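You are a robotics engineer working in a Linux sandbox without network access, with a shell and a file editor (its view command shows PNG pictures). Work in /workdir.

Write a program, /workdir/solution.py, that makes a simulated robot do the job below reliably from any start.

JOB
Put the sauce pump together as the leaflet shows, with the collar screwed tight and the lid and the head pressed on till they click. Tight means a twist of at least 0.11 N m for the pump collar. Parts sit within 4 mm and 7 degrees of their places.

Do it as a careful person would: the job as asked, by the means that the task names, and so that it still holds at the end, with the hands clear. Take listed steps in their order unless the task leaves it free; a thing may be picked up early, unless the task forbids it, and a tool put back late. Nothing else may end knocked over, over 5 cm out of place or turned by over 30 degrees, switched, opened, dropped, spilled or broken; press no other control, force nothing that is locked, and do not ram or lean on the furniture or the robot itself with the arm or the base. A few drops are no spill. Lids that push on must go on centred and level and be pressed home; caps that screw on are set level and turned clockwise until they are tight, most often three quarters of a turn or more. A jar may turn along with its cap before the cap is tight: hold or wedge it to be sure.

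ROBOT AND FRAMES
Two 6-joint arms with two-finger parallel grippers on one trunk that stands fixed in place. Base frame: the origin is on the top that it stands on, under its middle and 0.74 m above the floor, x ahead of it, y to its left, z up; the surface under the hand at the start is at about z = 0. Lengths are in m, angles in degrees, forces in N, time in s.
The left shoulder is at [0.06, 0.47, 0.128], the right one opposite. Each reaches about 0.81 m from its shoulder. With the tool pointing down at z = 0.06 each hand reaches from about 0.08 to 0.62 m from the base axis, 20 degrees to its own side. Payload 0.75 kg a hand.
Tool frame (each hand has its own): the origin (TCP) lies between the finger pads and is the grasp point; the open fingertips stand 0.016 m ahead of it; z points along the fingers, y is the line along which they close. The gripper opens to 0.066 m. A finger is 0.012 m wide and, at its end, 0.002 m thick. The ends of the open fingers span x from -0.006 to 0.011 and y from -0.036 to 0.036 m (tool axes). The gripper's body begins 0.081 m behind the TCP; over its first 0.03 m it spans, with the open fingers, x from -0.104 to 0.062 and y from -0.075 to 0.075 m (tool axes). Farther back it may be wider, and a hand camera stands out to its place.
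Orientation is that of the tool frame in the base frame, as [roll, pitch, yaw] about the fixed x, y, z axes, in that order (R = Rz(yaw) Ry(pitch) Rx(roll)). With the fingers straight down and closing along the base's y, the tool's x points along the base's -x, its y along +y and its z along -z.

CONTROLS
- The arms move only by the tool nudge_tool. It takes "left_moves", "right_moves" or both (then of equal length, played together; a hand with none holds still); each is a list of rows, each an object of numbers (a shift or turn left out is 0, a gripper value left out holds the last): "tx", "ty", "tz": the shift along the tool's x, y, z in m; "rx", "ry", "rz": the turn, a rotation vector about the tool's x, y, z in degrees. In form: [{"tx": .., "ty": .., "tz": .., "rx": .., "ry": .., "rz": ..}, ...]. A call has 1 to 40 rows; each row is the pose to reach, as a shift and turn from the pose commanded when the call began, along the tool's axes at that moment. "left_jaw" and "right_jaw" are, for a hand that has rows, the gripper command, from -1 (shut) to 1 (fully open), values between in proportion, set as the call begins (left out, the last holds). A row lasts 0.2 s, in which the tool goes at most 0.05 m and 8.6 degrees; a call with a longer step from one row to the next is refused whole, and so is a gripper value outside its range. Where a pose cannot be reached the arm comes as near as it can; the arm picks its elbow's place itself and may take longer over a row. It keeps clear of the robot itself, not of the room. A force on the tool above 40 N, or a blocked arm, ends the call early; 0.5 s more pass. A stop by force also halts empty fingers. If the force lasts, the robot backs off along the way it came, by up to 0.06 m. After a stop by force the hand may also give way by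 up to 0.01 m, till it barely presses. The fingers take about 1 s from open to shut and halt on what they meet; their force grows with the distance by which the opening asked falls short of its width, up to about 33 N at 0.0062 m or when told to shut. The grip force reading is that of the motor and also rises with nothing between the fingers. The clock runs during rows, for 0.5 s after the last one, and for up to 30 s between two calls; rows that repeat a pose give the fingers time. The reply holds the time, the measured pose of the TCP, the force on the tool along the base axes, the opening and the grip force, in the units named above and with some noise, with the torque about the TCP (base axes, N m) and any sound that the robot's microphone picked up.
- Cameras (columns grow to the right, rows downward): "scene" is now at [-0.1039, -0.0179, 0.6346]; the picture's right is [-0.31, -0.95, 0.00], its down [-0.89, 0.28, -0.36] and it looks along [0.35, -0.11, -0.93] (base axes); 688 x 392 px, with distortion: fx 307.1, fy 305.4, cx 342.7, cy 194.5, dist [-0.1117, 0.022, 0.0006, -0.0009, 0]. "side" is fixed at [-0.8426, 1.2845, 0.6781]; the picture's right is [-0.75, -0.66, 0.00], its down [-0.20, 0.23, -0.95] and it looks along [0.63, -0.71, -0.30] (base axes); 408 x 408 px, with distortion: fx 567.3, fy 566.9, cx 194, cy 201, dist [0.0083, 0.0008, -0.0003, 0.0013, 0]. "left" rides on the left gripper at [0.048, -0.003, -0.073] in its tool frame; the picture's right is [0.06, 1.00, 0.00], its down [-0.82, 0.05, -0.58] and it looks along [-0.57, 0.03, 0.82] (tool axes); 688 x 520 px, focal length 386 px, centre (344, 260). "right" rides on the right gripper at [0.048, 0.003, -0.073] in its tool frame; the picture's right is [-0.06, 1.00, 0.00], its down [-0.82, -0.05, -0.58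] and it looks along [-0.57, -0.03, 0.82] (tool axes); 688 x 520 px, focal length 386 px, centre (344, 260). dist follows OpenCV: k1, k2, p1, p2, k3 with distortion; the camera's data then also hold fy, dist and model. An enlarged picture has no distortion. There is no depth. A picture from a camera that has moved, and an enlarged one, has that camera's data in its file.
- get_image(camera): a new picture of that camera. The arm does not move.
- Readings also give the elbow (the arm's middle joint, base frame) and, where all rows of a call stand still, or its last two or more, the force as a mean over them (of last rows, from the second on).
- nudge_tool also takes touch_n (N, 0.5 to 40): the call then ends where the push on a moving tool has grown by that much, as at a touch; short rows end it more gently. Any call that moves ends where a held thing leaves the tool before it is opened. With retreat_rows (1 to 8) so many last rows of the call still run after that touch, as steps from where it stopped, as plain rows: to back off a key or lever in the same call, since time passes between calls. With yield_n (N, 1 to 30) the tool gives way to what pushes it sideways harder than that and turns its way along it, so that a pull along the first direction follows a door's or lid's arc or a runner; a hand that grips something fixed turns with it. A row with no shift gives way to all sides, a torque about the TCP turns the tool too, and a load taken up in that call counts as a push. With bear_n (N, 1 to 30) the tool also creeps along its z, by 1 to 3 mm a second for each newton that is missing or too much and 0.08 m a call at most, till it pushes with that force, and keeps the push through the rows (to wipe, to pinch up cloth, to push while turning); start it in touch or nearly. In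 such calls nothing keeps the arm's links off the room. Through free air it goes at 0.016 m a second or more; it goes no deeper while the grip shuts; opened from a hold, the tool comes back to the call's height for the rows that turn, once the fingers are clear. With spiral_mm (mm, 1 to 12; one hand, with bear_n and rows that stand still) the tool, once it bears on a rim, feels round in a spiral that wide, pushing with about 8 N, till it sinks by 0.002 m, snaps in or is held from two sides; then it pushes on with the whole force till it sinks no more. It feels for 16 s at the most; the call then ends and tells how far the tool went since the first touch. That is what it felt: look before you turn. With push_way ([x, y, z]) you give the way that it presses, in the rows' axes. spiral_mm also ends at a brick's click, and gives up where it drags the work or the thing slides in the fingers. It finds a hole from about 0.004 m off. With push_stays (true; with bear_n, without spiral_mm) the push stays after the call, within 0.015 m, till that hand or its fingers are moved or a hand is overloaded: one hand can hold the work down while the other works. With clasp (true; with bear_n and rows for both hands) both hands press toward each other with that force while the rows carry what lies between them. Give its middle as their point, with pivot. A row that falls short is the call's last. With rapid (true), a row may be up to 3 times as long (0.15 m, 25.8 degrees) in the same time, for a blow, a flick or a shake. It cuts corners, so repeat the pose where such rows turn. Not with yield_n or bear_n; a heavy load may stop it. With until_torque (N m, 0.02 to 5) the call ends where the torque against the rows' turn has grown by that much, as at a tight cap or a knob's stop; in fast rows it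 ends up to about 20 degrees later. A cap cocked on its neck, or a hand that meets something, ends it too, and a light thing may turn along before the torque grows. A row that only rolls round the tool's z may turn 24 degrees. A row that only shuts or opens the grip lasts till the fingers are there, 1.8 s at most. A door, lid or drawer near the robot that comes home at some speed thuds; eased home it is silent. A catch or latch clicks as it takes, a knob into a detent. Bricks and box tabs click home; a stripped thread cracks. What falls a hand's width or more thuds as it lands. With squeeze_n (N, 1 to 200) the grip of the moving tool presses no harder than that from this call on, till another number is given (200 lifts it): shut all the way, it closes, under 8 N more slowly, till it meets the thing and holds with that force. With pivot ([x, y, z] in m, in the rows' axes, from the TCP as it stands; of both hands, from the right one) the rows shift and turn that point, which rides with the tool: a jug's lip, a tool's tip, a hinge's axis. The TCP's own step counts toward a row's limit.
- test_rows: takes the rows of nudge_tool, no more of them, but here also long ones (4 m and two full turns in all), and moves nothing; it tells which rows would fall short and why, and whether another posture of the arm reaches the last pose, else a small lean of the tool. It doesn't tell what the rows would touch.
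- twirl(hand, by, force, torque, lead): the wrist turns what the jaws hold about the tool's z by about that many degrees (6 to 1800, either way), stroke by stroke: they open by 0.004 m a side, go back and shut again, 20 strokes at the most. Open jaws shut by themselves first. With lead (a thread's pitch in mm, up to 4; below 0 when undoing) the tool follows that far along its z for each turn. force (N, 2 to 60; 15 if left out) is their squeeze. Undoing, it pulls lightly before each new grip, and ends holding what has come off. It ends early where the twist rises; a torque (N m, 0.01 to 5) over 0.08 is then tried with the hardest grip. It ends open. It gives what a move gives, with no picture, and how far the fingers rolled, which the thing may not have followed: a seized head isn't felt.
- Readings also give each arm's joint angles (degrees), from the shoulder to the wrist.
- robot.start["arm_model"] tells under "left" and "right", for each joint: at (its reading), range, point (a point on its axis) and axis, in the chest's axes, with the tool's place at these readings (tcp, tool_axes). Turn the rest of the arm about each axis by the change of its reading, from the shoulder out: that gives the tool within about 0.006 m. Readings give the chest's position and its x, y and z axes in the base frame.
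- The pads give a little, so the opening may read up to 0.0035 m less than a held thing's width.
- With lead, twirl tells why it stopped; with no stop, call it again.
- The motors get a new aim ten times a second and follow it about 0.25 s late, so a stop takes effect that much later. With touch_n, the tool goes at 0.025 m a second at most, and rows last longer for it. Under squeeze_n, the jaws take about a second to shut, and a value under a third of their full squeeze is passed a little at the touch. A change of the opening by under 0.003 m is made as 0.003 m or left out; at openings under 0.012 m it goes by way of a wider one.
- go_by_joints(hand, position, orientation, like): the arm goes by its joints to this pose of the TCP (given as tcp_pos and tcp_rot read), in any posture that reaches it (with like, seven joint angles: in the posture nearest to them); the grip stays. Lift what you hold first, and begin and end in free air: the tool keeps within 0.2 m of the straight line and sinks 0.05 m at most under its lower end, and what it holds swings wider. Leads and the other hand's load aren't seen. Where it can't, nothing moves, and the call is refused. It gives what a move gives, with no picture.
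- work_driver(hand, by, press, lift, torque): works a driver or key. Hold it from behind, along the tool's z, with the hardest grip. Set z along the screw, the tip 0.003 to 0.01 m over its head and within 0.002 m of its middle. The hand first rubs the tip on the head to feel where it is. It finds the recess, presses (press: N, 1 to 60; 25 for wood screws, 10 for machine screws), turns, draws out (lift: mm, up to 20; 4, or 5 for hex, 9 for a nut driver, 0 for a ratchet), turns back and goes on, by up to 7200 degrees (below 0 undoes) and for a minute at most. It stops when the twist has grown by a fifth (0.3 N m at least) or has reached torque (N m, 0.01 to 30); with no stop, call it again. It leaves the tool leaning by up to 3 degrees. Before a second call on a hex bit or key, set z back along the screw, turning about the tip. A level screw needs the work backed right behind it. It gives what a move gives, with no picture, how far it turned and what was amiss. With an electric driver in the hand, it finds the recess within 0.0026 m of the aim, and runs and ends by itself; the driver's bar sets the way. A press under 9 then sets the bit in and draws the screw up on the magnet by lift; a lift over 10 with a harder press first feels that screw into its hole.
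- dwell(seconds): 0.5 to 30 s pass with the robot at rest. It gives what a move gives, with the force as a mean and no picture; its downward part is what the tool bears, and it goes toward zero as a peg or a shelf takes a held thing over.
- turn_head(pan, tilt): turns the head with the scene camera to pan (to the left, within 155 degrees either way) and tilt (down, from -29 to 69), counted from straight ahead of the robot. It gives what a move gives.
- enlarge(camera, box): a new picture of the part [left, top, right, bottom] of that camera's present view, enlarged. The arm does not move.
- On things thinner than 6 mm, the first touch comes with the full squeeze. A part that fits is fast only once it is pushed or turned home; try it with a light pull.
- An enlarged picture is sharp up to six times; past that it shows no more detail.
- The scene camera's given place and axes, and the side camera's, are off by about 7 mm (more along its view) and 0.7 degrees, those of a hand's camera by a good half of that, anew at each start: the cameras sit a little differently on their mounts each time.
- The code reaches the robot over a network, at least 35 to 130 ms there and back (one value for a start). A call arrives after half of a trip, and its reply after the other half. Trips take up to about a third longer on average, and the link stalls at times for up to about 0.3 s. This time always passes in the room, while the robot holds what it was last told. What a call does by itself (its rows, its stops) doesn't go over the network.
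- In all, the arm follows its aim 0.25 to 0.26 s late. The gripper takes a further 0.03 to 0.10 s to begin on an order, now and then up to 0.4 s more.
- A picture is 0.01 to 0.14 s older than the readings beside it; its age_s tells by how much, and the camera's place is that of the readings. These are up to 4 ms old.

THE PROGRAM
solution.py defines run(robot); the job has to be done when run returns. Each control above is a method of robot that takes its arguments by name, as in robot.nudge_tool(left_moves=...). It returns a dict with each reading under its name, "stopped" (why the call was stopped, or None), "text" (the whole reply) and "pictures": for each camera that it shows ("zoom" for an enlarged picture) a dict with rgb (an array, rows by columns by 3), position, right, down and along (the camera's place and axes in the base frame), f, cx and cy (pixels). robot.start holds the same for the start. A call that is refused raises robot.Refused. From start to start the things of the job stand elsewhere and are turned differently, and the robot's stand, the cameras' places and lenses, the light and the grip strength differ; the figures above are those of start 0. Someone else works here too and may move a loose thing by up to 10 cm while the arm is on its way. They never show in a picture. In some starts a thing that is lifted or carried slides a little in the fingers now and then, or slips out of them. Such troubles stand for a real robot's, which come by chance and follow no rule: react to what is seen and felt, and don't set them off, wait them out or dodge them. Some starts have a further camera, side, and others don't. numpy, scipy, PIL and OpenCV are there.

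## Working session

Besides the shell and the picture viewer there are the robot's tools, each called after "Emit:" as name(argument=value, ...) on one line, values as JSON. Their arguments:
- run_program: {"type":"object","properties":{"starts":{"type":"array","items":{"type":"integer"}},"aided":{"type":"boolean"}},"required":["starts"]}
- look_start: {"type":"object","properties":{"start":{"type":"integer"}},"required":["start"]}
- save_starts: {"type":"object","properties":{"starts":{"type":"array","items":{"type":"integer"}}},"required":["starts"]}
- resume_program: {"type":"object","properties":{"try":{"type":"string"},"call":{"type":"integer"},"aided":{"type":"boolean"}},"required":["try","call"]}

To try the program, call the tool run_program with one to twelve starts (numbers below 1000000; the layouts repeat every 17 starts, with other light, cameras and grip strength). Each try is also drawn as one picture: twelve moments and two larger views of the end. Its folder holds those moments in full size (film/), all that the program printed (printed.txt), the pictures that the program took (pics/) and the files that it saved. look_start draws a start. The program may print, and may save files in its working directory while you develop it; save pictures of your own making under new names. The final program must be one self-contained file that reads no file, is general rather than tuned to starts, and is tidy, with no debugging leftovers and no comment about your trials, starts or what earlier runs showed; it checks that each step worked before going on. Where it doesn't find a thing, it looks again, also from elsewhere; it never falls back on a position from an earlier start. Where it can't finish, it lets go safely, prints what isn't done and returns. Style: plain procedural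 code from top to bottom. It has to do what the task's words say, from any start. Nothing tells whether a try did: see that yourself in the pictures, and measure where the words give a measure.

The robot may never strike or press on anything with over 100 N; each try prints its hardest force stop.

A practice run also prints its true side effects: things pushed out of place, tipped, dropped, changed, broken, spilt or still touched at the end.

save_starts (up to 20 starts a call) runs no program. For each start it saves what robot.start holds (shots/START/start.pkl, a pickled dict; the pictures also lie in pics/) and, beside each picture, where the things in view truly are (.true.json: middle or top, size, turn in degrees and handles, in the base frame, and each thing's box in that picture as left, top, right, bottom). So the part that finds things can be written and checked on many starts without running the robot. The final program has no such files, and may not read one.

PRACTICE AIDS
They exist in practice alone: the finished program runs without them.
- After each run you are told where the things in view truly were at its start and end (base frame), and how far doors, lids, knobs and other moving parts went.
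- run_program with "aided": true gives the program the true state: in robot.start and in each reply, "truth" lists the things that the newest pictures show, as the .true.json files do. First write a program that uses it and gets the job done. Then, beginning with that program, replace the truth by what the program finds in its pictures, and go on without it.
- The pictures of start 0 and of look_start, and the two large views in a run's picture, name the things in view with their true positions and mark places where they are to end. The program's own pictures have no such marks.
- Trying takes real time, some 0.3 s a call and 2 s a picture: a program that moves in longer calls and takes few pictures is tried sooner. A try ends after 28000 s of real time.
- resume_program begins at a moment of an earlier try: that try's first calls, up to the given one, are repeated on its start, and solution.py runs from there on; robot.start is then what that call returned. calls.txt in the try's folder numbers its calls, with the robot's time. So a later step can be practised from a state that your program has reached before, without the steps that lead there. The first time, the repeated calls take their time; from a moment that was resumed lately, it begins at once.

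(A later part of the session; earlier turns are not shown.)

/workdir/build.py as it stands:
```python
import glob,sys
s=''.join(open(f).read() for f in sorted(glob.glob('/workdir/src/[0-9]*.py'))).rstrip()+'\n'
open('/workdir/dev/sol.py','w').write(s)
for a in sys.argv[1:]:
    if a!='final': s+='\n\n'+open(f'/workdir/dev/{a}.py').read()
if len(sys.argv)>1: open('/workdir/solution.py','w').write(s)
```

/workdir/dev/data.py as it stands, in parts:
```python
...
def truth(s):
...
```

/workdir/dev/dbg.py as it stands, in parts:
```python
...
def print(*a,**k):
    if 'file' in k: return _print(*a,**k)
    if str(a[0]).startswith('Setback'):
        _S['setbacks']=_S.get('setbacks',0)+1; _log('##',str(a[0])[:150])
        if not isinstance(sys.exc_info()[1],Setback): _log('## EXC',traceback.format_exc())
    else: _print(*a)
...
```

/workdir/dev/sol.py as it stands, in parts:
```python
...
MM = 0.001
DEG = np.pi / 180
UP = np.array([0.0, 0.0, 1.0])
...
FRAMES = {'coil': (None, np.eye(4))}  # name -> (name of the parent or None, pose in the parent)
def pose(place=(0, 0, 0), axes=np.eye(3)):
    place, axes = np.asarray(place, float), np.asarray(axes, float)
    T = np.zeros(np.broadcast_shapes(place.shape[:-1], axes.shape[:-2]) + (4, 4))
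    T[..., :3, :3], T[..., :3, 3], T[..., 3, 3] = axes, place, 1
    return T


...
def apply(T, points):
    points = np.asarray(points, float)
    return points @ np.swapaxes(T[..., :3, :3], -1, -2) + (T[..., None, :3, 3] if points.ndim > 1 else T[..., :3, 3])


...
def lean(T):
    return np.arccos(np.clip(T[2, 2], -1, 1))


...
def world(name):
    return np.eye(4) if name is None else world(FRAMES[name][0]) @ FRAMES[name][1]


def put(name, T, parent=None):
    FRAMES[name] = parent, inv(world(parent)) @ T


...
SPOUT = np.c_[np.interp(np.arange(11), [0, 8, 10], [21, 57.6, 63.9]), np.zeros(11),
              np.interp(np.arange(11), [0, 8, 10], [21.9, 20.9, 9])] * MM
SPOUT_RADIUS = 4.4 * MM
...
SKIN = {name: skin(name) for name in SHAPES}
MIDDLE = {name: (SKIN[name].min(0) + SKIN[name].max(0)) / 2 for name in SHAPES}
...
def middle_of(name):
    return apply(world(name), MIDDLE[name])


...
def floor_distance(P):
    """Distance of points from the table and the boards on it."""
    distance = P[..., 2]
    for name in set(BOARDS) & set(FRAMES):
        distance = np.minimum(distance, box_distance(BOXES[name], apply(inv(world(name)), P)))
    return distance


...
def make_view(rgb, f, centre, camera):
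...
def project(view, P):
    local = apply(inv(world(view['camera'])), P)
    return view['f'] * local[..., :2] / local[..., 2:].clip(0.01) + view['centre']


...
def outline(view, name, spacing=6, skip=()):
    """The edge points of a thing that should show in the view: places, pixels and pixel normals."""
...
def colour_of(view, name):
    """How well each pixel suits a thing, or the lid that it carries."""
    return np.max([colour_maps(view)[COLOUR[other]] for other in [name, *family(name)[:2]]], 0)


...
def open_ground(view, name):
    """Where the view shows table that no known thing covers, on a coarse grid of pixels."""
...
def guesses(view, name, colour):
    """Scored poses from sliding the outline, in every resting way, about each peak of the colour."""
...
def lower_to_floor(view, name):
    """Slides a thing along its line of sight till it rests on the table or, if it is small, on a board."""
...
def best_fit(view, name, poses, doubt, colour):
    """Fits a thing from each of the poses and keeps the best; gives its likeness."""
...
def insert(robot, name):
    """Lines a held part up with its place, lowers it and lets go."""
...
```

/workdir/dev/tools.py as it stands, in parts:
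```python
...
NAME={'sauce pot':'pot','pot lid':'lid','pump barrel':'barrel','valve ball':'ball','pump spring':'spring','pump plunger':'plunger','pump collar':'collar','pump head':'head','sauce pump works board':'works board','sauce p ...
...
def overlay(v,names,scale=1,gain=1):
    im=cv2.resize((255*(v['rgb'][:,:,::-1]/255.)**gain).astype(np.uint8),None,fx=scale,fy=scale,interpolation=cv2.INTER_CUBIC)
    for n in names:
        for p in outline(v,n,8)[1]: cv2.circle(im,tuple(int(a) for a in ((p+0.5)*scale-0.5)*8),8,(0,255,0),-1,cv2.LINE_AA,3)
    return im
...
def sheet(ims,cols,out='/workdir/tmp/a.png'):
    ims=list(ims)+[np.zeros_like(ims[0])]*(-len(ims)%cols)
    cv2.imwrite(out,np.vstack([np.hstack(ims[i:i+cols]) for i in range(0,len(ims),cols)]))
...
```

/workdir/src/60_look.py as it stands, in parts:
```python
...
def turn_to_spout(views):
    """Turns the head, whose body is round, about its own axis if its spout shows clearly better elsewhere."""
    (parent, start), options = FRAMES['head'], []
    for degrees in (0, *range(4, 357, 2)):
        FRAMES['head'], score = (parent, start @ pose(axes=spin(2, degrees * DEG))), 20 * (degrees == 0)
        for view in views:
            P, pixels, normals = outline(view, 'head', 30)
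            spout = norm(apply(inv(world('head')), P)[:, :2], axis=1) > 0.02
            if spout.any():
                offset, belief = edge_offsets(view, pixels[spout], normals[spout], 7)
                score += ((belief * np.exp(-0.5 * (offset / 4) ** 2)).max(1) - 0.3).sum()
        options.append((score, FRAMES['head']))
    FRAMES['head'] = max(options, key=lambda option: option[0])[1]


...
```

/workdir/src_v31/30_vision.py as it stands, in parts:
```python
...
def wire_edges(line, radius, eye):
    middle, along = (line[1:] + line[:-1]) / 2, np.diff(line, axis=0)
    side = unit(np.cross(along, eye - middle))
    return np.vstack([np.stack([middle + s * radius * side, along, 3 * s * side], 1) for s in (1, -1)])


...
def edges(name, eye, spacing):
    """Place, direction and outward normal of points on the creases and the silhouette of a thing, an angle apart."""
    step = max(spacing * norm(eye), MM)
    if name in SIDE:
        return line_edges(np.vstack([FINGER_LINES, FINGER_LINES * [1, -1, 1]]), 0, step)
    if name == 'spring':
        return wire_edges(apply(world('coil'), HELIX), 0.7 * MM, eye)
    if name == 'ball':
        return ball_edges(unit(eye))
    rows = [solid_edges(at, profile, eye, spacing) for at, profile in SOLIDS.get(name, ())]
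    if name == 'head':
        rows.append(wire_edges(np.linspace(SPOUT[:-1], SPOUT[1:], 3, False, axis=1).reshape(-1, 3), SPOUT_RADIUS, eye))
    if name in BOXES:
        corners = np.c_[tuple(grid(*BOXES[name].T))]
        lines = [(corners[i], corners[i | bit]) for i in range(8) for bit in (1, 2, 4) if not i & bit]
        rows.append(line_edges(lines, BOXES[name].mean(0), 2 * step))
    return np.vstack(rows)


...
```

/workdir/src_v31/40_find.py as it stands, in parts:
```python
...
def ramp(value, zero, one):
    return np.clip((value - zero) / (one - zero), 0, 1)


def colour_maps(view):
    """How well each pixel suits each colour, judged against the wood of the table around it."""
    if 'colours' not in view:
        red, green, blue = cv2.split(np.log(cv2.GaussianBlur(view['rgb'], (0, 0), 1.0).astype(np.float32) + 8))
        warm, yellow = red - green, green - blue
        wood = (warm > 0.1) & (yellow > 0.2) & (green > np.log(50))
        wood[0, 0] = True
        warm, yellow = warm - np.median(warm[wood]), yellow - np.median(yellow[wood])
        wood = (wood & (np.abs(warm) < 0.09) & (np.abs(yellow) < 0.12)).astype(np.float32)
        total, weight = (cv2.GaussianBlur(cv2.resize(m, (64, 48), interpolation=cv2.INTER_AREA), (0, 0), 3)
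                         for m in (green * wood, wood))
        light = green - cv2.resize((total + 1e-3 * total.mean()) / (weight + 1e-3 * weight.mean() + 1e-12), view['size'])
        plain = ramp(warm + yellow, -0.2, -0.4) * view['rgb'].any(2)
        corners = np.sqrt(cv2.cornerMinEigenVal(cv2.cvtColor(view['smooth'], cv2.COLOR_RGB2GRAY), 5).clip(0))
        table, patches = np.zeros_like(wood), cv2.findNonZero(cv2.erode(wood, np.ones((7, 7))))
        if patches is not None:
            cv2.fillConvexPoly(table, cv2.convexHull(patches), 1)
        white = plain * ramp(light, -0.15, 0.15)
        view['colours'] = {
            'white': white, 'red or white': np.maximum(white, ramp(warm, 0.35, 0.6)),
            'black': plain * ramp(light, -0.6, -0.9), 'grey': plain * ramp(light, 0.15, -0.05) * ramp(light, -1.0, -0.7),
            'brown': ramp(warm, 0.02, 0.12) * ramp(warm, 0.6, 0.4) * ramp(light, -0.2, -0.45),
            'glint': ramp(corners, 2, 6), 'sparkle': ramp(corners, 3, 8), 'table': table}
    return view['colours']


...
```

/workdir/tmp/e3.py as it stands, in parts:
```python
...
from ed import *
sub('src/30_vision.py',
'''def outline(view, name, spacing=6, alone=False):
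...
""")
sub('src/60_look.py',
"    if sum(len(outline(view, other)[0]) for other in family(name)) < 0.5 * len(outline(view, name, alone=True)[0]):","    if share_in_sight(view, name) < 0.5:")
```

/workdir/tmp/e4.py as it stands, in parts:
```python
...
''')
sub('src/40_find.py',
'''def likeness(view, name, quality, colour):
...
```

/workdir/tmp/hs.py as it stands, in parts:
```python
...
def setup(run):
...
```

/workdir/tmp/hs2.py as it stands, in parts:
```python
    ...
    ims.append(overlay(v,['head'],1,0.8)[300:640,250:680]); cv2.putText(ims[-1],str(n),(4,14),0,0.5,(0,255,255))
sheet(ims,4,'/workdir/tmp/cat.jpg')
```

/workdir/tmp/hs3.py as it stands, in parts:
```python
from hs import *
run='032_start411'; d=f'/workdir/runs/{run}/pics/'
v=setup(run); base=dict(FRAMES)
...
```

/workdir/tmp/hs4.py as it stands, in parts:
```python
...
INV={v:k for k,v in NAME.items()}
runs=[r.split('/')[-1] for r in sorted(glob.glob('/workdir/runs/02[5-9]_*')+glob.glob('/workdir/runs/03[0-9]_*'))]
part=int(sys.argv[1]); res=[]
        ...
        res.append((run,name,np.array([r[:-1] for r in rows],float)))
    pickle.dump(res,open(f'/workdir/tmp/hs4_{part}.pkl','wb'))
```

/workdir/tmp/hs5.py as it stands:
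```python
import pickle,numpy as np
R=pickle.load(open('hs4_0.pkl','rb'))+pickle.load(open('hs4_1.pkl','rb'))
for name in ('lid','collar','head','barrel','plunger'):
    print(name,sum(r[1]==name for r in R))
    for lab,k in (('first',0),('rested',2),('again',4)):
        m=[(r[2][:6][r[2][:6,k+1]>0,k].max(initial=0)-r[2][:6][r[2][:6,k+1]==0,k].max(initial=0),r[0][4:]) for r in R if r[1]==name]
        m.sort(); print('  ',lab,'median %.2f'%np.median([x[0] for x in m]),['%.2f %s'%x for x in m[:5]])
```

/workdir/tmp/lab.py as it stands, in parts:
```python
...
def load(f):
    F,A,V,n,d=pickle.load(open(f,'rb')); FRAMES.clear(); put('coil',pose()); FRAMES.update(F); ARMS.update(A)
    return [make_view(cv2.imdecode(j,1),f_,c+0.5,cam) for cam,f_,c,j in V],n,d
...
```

```bash
cd /workdir/tmp && cat > hs6.py <<'E'
from hs import *
ims=[]
for run,name in (('027_start180','head'),('027_start181','head'),('026_start119','head'),('031_start224','head'),('025_start102','head'),('032_start411','head'),('028_start327','collar'),('025_start106','collar'),('029_start212','collar')):
    v=setup(run); FRAMES.pop(name,None)
    colour=colour_of(v,name); put(name,pose(-UP)); colour=colour*open_ground(v,name); rows=[]
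    for T in guesses(v,name,colour)[:8]:
        a=best_fit(v,name,[T],(3,6),colour); rows.append((a,world(name),lean(T)/DEG))
    rows.sort(key=lambda r:-r[0]); put(name,rows[0][1]); c=project(v,middle_of(name)).astype(int)
    sub=make_view(np.ascontiguousarray(v['rgb'][c[1]-55:c[1]+55,c[0]-65:c[0]+65]),v['f'],v['centre']+0.5-(c-[65,55]),v['camera'])
    ims.append(overlay(sub,[],2,0.7)); cv2.putText(ims[-1],run,(4,14),0,0.5,(0,255,255))
    for a,T,l in rows[:5]:
        put(name,T); ims.append(overlay(sub,[name],2,0.7)); cv2.putText(ims[-1],'%.2f %.0f>%.0f z%.0f'%(a,l,lean(T)/DEG,1000*floor_distance(apply(T,SKIN[name])).min()),(4,14),0,0.5,(0,255,255))
sheet(ims,6,'/workdir/tmp/cat.jpg')
E
python3 hs6.py
```

```text
(no output)
```

View /workdir/tmp/cat.jpg

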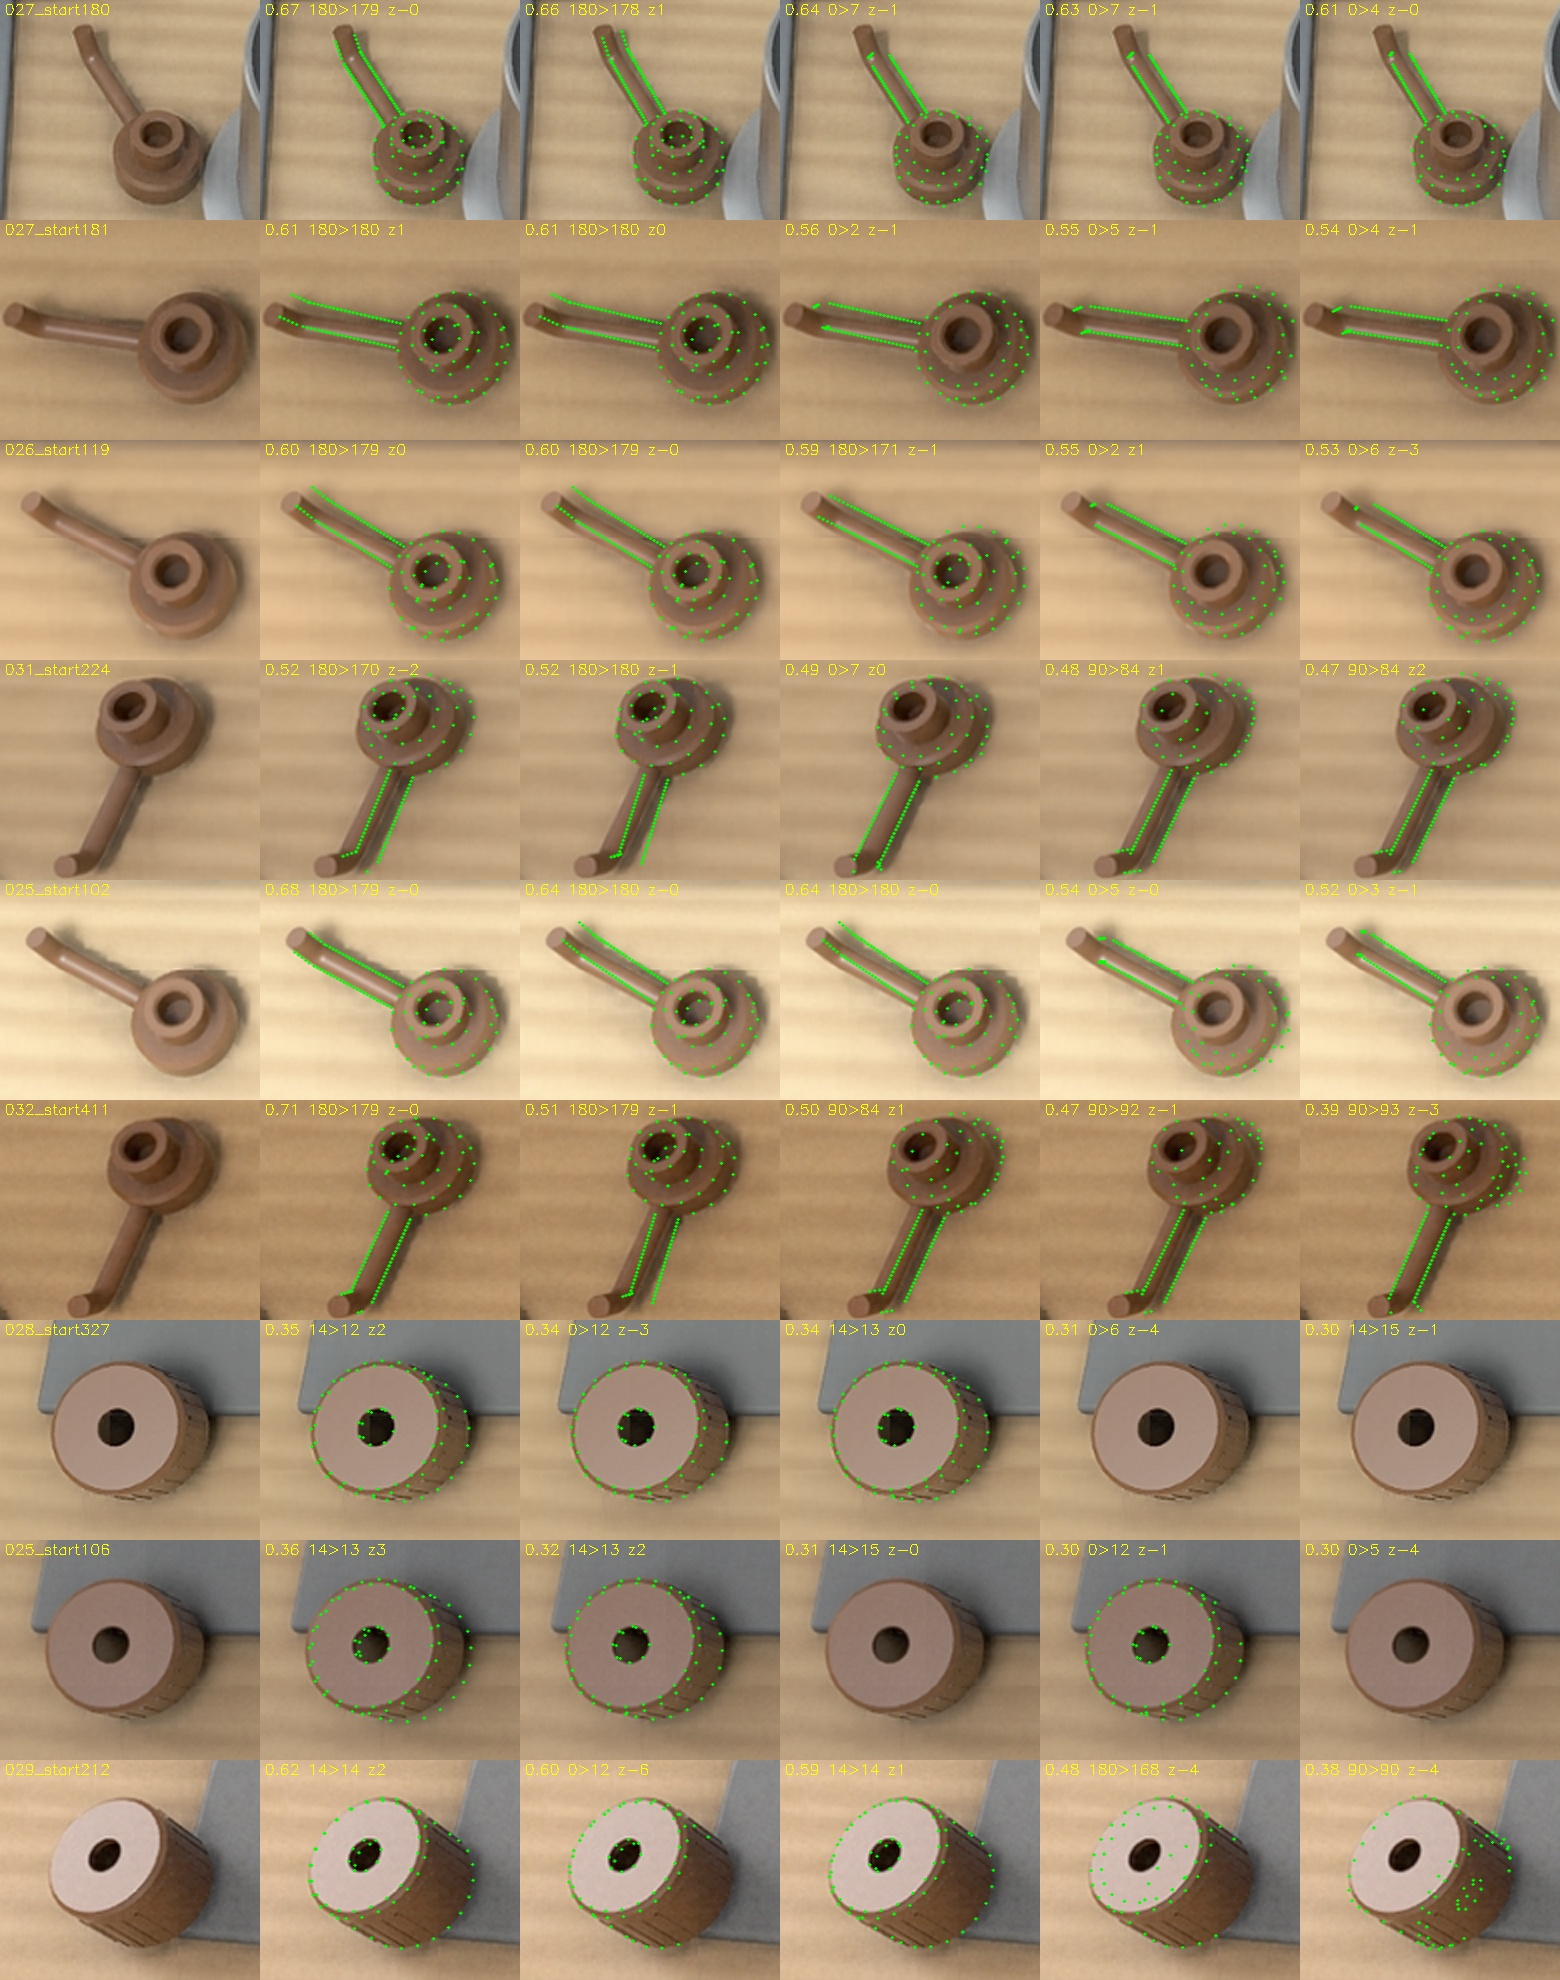

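```bash
cd /workdir && cp -r src src_v32 && python3 - <<'E'
import sys; sys.path.insert(0,'dev')
s=open('src/30_vision.py').read()
old="""        rows.append(wire_edges(np.linspace(SPOUT[:-1], SPOUT[1:], 3, False, axis=1).reshape(-1, 3), SPOUT_RADIUS, eye))
"""
new="""        line = np.linspace(SPOUT[:-1], SPOUT[1:], 1 if step > 4 * MM else 3, False, axis=1).reshape(-1, 3)
        rows.append(wire_edges(line, SPOUT_RADIUS, eye))
"""
assert old in s; open('src/30_vision.py','w').write(s.replace(old,new))
E
python3 build.py; cd tmp; cat > hs7.py <<'E'
from hs import *
import data,time
INV={v:k for k,v in NAME.items()}
runs=[r.split('/')[-1] for r in sorted(glob.glob('/workdir/runs/02[5-9]_*')+glob.glob('/workdir/runs/03[0-9]_*'))]
part=int(sys.argv[1]); res=[]
def right(name,tr):
    l=lean(world(name))/DEG; t=tr['tilt']
    return abs(l-t)<25 and norm(middle_of(name)-tr['centre'])<0.03
for run in runs[part::2]:
    s=int(run.split('start')[1])
    try: v=setup(run)
    except Exception as e: continue
    TR=data.truth(s); FRAMES.pop('collar',None)
    for name in ('head','collar'):
        if INV[name] not in TR: continue
        tr=TR[INV[name]]
        colour=colour_of(v,name); put(name,pose(-UP)); colour=colour*open_ground(v,name)
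        rows=[]
        for T in guesses(v,name,colour)[:8]:
            a=best_fit(v,name,[T],(3,6),colour); ra=right(name,tr); A=world(name)
            lower_to_floor(v,name); b=best_fit(v,name,[world(name)],((1,1,0.3),3),colour); rb=right(name,tr); B=world(name)
            rows.append((a,ra,b,rb,b,rb,B))
        put(name,max(rows,key=lambda r:r[2])[-1])
        res.append((run,name,np.array([r[:-1] for r in rows],float)))
    pickle.dump(res,open(f'/workdir/tmp/hs4_{part}.pkl','wb'))
E
(timeout 560 python3 hs7.py 0 & timeout 560 python3 hs7.py 1; wait); python3 hs5.py 2>/dev/null | grep -A2 "collar\|head"
```

```text
collar 48
   first median 0.50 ['-0.12 start235', '-0.01 start106', '0.11 start310', '0.12 start206', '0.13 start212']
   rested median 0.49 ['-0.12 start235', '0.02 start106', '0.08 start310', '0.10 start206', '0.12 start212']
--
head 48
   first median 0.17 ['-0.25 start235', '0.09 start169', '0.11 start215', '0.11 start180', '0.12 start181']
   rested median 0.17 ['-0.24 start235', '0.10 start215', '0.10 start169', '0.11 start181', '0.12 start180']
```

```bash
cd /workdir/tmp; sed -i "s/for name in ('head','collar'):/for name in ('collar','head'):/" hs7.py; (timeout 560 python3 hs7.py 0 & timeout 560 python3 hs7.py 1; wait); python3 hs5.py 2>/dev/null | grep -A2 "collar\|head"; python3 - <<'E'
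import pickle,numpy as np
np.set_printoptions(precision=2,suppress=True,linewidth=170)
R=pickle.load(open('hs4_0.pkl','rb'))+pickle.load(open('hs4_1.pkl','rb'))
for r in sorted(R,key=lambda r:int(r[0].split('start')[1])%17):
    if r[1]=='head': a=r[2][:6]; print(r[0],int(r[0].split('start')[1])%17,'%.2f %.2f'%(a[a[:,1]>0,0].max(initial=0),a[a[:,1]==0,0].max(initial=0)),r[2][:,1].astype(int))
E
```

```text
collar 48
   first median 0.65 ['0.03 start106', '0.05 start327', '0.13 start310', '0.14 start212', '0.23 start416']
   rested median 0.65 ['0.03 start327', '0.04 start106', '0.11 start310', '0.12 start212', '0.19 start229']
--
head 48
   first median 0.17 ['0.09 start169', '0.10 start410', '0.11 start180', '0.11 start215', '0.12 start181']
   rested median 0.18 ['0.10 start410', '0.11 start169', '0.11 start119', '0.11 start215', '0.12 start181']
025_start102 0 0.68 0.51 [1 0 0 1 1 0 1 1]
026_start119 0 0.63 0.51 [0 1 0 1 0 0 0 1]
032_start409 1 0.73 0.54 [1 1 0 0 0 1 0 1]
025_start103 1 0.73 0.57 [1 1 0 0 0 0 0 0]
027_start171 1 0.75 0.57 [1 1 0 0 0 0 0 1]
027_start172 2 0.62 0.45 [1 1 0 0 1 0 1 1]
029_start206 2 0.61 0.33 [1 1 0 0 1 0 0 0]
031_start223 2 0.55 0.39 [1 1 1 0 0 0 0 0]
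032_start410 2 0.58 0.47 [1 1 0 0 1 0 0 0]
026_start139 3 0.72 0.46 [1 0 1 0 0 1 0 0]
029_start207 3 0.67 0.53 [1 0 1 0 0 0 1 0]
030_start207 3 0.67 0.45 [1 0 1 0 0 0 1 0]
031_start224 3 0.70 0.45 [0 1 1 0 0 1 0 1]
032_start411 3 0.69 0.44 [0 1 1 0 0 0 1 0]
025_start105 3 0.73 0.54 [0 1 0 1 0 1 0 0]
025_start106 4 0.74 0.55 [1 0 1 0 0 1 0 0]
028_start310 4 0.80 0.62 [1 0 1 1 0 0 0 0]
028_start327 4 0.77 0.59 [1 0 1 1 0 0 0 0]
032_start412 4 0.73 0.53 [1 0 1 1 0 0 0 0]
029_start209 5 0.76 0.55 [1 0 1 1 0 0 0 1]
032_start413 5 0.72 0.51 [1 0 0 0 1 1 0 0]
025_start107 5 0.74 0.52 [1 0 0 1 1 0 0 0]
029_start210 6 0.76 0.58 [1 1 0 0 1 0 0 1]
030_start228 7 0.70 0.57 [1 0 0 0 1 1 0 0]
025_start109 7 0.69 0.56 [1 0 0 0 1 0 0 0]
025_start110 8 0.70 0.53 [1 0 1 1 0 0 0 0]
027_start178 8 0.73 0.56 [1 0 1 0 0 0 0 0]
029_start212 8 0.74 0.58 [1 0 1 1 0 0 0 0]
031_start229 8 0.75 0.56 [1 0 1 1 0 0 0 0]
032_start416 8 0.72 0.55 [1 0 0 1 0 0 0 0]
025_start111 9 0.77 0.60 [1 0 1 1 0 0 0 0]
027_start180 10 0.70 0.59 [0 0 1 1 0 0 0 0]
027_start181 11 0.65 0.53 [0 1 0 1 1 0 0 1]
029_start215 11 0.69 0.58 [0 1 0 1 1 0 1 1]
032_start419 11 0.71 0.55 [1 0 1 0 1 0 0 1]
025_start113 11 0.71 0.56 [0 1 0 1 0 1 0 1]
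026_start114 12 0.71 0.57 [1 0 1 1 0 0 0 0]
027_start165 12 0.73 0.55 [1 0 1 1 0 0 0 0]
031_start216 12 0.74 0.57 [1 0 1 1 0 0 1 0]
031_start217 13 0.71 0.52 [1 1 0 1 0 0 0 1]
031_start235 14 0.77 0.45 [1 1 1 1 0 1 1 1]
031_start219 15 0.75 0.59 [1 0 0 1 1 0 0 0]
026_start117 15 0.72 0.57 [1 0 0 1 0 0 1 0]
026_start134 15 0.76 0.60 [1 0 0 1 1 0 0 0]
026_start118 16 0.64 0.43 [1 0 1 1 1 0 0 0]
026_start152 16 0.70 0.54 [1 0 1 1 0 0 1 1]
027_start169 16 0.59 0.50 [1 0 1 1 0 0 0 0]
031_start220 16 0.70 0.47 [1 0 1 1 0 1 1 1]
```

```bash
cd /workdir && python3 - <<'E'
s=open('src/60_look.py').read()
old="P, pixels, normals = outline(view, 'head', 30)"
assert old in s; open('src/60_look.py','w').write(s.replace(old,"P, pixels, normals = outline(view, 'head')"))
E
python3 build.py; cd tmp; cat > hs8.py <<'E'
from hs import *
import data
def vals(view):
    red, green, blue = cv2.split(np.log(cv2.GaussianBlur(view['rgb'], (0, 0), 1.0).astype(np.float32) + 8))
    warm, yellow = red - green, green - blue
    wood = (warm > 0.1) & (yellow > 0.2) & (green > np.log(50))
    return warm - np.median(warm[wood]), yellow - np.median(yellow[wood]), green-np.median(green[wood])
for f in sorted(glob.glob('/workdir/tmp/hs_*.pkl'),key=lambda f:int(f.split('start')[1][:-4])%17):
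    run=f.split('hs_')[1][:-4]; v=setup(run); W=vals(v)
    def at(P):
        c,r=project(v,P).astype(int).T; return np.array([np.median(w[r,c]) for w in W])
    a=np.arange(12)*np.pi/6; ring=np.c_[np.cos(a),np.sin(a),0*a]
    col=colour_of(v,'collar'); c,r=project(v, apply(world('collar'), MIDDLE['collar'] + 0.7 * (SKIN['collar'] - MIDDLE['collar']))).astype(int).T
    print(run,int(run.split('start')[1])%17,'%.2f'%col[r,c].mean(),'top',at(apply(world('collar'),ring*0.015+0.036*UP)),'board',at(apply(world('works board'),ring*0.02+0.008*UP)) if 'works board' in FRAMES else '')
E
python3 hs8.py
```

```text
026_start119 0 0.96 top [ 0.17 -0.01 -0.56] board [-0.24 -0.35 -0.46]
025_start102 0 0.98 top [ 0.19  0.01 -0.51] board [-0.23 -0.34 -0.39]
027_start171 1 0.99 top [ 0.16 -0.03 -0.47] board [-0.24 -0.35 -0.4 ]
032_start409 1 1.00 top [ 0.16 -0.02 -0.5 ] board [-0.25 -0.36 -0.43]
025_start103 1 0.99 top [ 0.15 -0.04 -0.47] board [-0.25 -0.35 -0.42]
027_start172 2 0.68 top [ 0.08 -0.15 -0.29] board [-0.24 -0.35 -0.46]
029_start206 2 0.24 top [-0.03 -0.21  0.02] board [-0.24 -0.33 -0.46]
032_start410 2 0.60 top [ 0.08 -0.15 -0.27] board [-0.24 -0.35 -0.46]
031_start223 2 0.54 top [ 0.08 -0.15 -0.27] board [-0.25 -0.34 -0.46]
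030_start207 3 0.98 top [ 0.17 -0.01 -0.52] board [-0.24 -0.35 -0.44]
029_start207 3 0.98 top [ 0.17 -0.02 -0.51] board [-0.24 -0.36 -0.44]
026_start139 3 0.98 top [ 0.16 -0.02 -0.51] board [-0.26 -0.35 -0.43]
025_start105 3 0.98 top [ 0.16 -0.01 -0.51] board [-0.24 -0.36 -0.47]
032_start411 3 0.98 top [ 0.17 -0.02 -0.51] board [-0.25 -0.36 -0.44]
031_start224 3 0.97 top [ 0.16 -0.04 -0.5 ] board [-0.25 -0.36 -0.43]
028_start310 4 0.14 top [ 0.01 -0.2  -0.12] board [-0.24 -0.35 -0.42]
028_start327 4 0.07 top [ 0.01 -0.2  -0.09] board [-0.25 -0.35 -0.41]
025_start106 4 0.07 top [ 0.02 -0.2  -0.13] board [-0.25 -0.35 -0.46]
032_start412 4 0.30 top [ 0.06 -0.16 -0.18] board [-0.24 -0.34 -0.49]
032_start413 5 0.94 top [ 0.12 -0.11 -0.42] board [-0.25 -0.34 -0.46]
029_start209 5 0.98 top [ 0.18 -0.03 -0.48] board [-0.25 -0.35 -0.37]
025_start107 5 0.97 top [ 0.14 -0.06 -0.45] board [-0.25 -0.34 -0.42]
029_start210 6 0.75 top [ 0.1  -0.11 -0.32] board [-0.24 -0.35 -0.44]
025_start109 7 0.87 top [ 0.11 -0.11 -0.28] board [-0.24 -0.35 -0.38]
030_start228 7 0.71 top [ 0.1  -0.11 -0.27] board [-0.24 -0.35 -0.38]
029_start212 8 0.22 top [-0.1  -0.28  0.31] board [-0.24 -0.34 -0.4 ]
031_start229 8 0.56 top [ 0.08 -0.13 -0.26] board [-0.24 -0.34 -0.44]
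025_start110 8 0.63 top [ 0.08 -0.15 -0.3 ] board [-0.25 -0.35 -0.45]
032_start416 8 0.51 top [ 0.07 -0.15 -0.29] board [-0.25 -0.35 -0.45]
027_start178 8 0.59 top [ 0.08 -0.14 -0.31] board [-0.25 -0.35 -0.45]
025_start111 9 0.99 top [ 0.15 -0.03 -0.49] board [-0.25 -0.36 -0.44]
027_start180 10 0.98 top [ 0.18  0.02 -0.64] board [-0.24 -0.35 -0.43]
027_start181 11 0.97 top [ 0.15 -0.04 -0.46] board [-0.25 -0.35 -0.4 ]
032_start419 11 0.98 top [ 0.17 -0.03 -0.46] board [-0.23 -0.35 -0.42]
029_start215 11 0.98 top [ 0.16 -0.03 -0.48] board [-0.24 -0.35 -0.41]
025_start113 11 0.97 top [ 0.16 -0.05 -0.44] board [-0.24 -0.35 -0.41]
026_start114 12 0.90 top [ 0.11 -0.09 -0.42] board [-0.24 -0.35 -0.43]
031_start216 12 0.87 top [ 0.11 -0.1  -0.38] board [-0.24 -0.36 -0.44]
027_start165 12 0.70 top [ 0.09 -0.17 -0.39] board [-0.24 -0.35 -0.44]
031_start217 13 0.97 top [ 0.12 -0.07 -0.41] board [-0.25 -0.35 -0.48]
031_start235 14 0.98 top [ 0.14 -0.08 -0.47] board [-0.24 -0.33 -0.48]
026_start134 15 0.62 top [ 0.09 -0.1  -0.31] board [-0.25 -0.36 -0.47]
031_start219 15 0.93 top [ 0.12 -0.07 -0.36] board [-0.25 -0.35 -0.44]
026_start117 15 0.90 top [ 0.13 -0.09 -0.36] board [-0.24 -0.34 -0.46]
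026_start118 16 0.86 top [ 0.12 -0.11 -0.29] board [-0.24 -0.36 -0.41]
031_start220 16 0.67 top [ 0.1  -0.11 -0.28] board [-0.25 -0.36 -0.44]
026_start152 16 0.58 top [ 0.1  -0.11 -0.26] board [-0.24 -0.36 -0.44]
027_start169 16 0.82 top [ 0.1  -0.11 -0.25] board [-0.23 -0.36 -0.45]
```

```bash
cd /workdir && python3 - <<'E'
s=open('src/40_find.py').read()
old="""        white = plain * ramp(light, -0.15, 0.15)
"""
new="""        white = plain * ramp(light, -0.15, 0.15)
        brown = ramp(warm, 0.02, 0.12) * ramp(light, -0.2, -0.45)
        glossy_brown = ramp(warm - yellow, 0.13, 0.19) * ramp(yellow, -0.06, -0.12) * ramp(warm, -0.16, -0.08)
"""
assert old in s; s=s.replace(old,new)
old="""'brown': ramp(warm, 0.02, 0.12) * ramp(warm, 0.6, 0.4) * ramp(light, -0.2, -0.45),"""
new="""'brown': np.maximum(brown, glossy_brown) * ramp(warm, 0.6, 0.4),"""
assert old in s; s=s.replace(old,new)
open('src/40_find.py','w').write(s)
E
python3 build.py; cd tmp; (timeout 560 python3 hs7.py 0 & timeout 560 python3 hs7.py 1; wait); python3 hs5.py 2>/dev/null | grep -A2 "collar\|head"; python3 - <<'E'
from hs import *
ims=[]
for run in ('028_start327','029_start212','027_start180','031_start235'):
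    v=setup(run); c=colour_maps(v); ims+=[cv2.resize(v['rgb'][:,:,::-1],(850,510)),cv2.resize(cv2.cvtColor((c['brown']*255).astype(np.uint8),cv2.COLOR_GRAY2BGR),(850,510),interpolation=cv2.INTER_AREA)]
sheet(ims,2,'/workdir/tmp/cat.jpg')
E
```

```text
collar 48
   first median 0.69 ['0.23 start416', '0.24 start110', '0.24 start223', '0.25 start216', '0.26 start410']
   rested median 0.69 ['0.21 start223', '0.21 start110', '0.21 start216', '0.22 start416', '0.22 start206']
--
head 48
   first median 0.17 ['0.08 start169', '0.10 start206', '0.11 start181', '0.12 start410', '0.12 start180']
   rested median 0.18 ['0.09 start410', '0.10 start169', '0.11 start180', '0.11 start215', '0.12 start109']
```

View /workdir/tmp/cat.jpg

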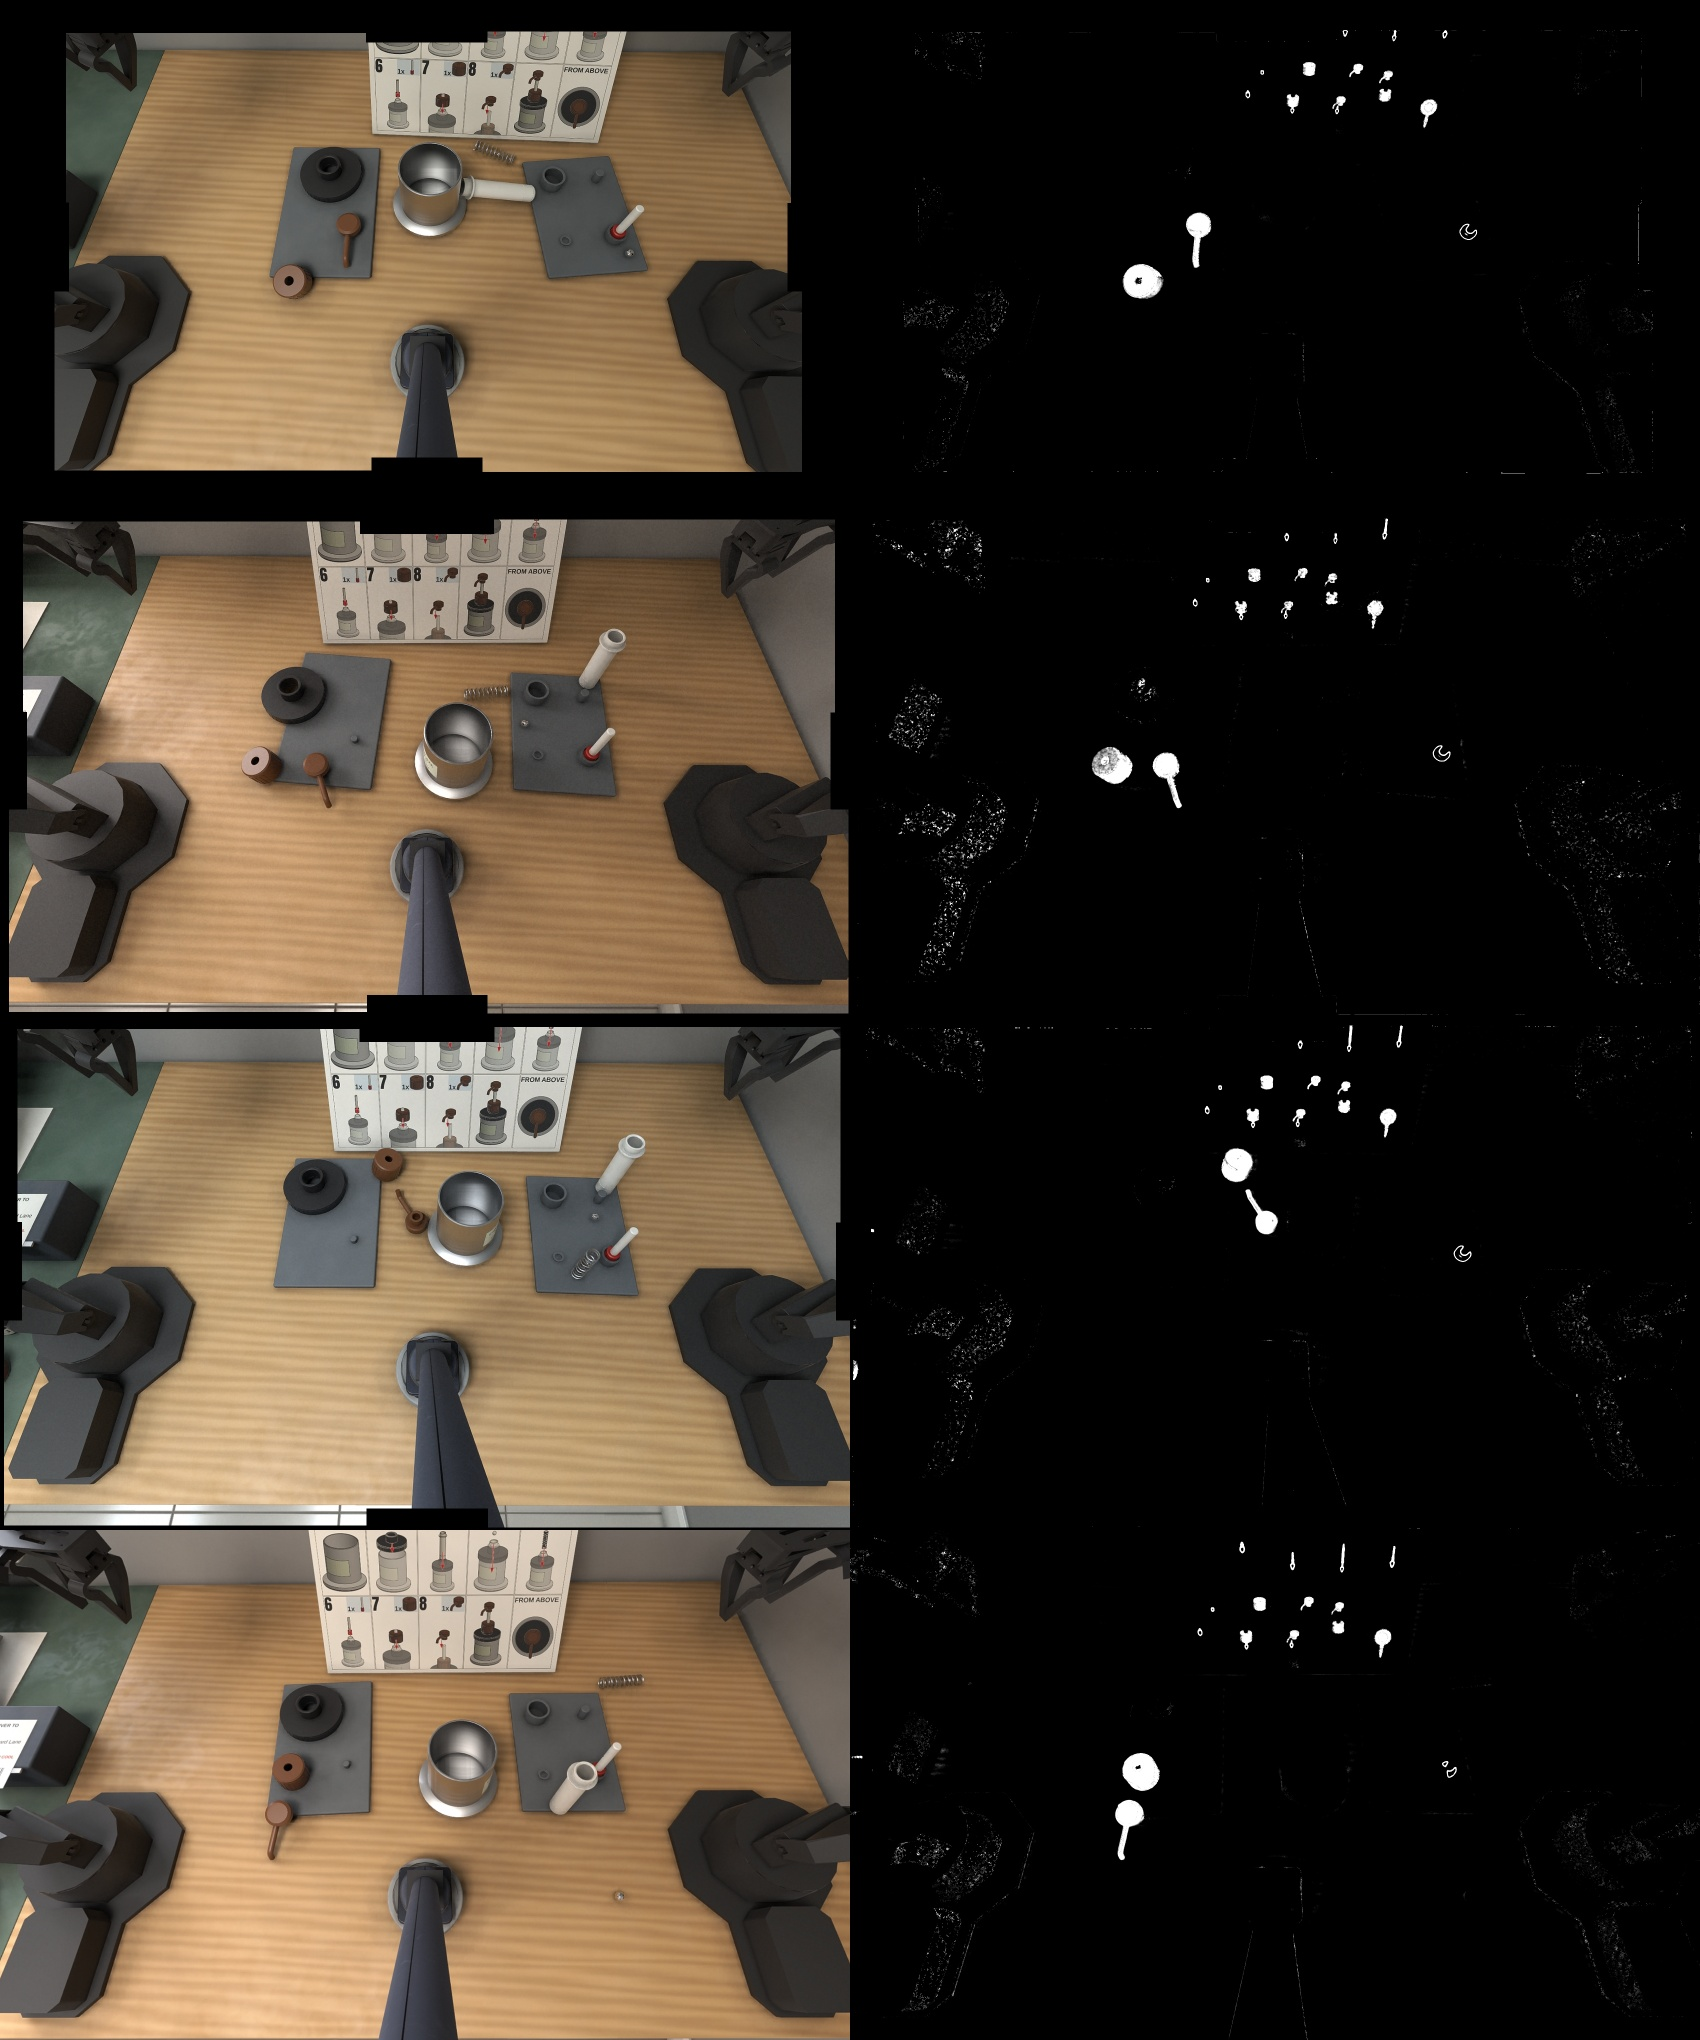

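```bash
cd /workdir && python3 build.py dbg
```

```text
(no output)
```

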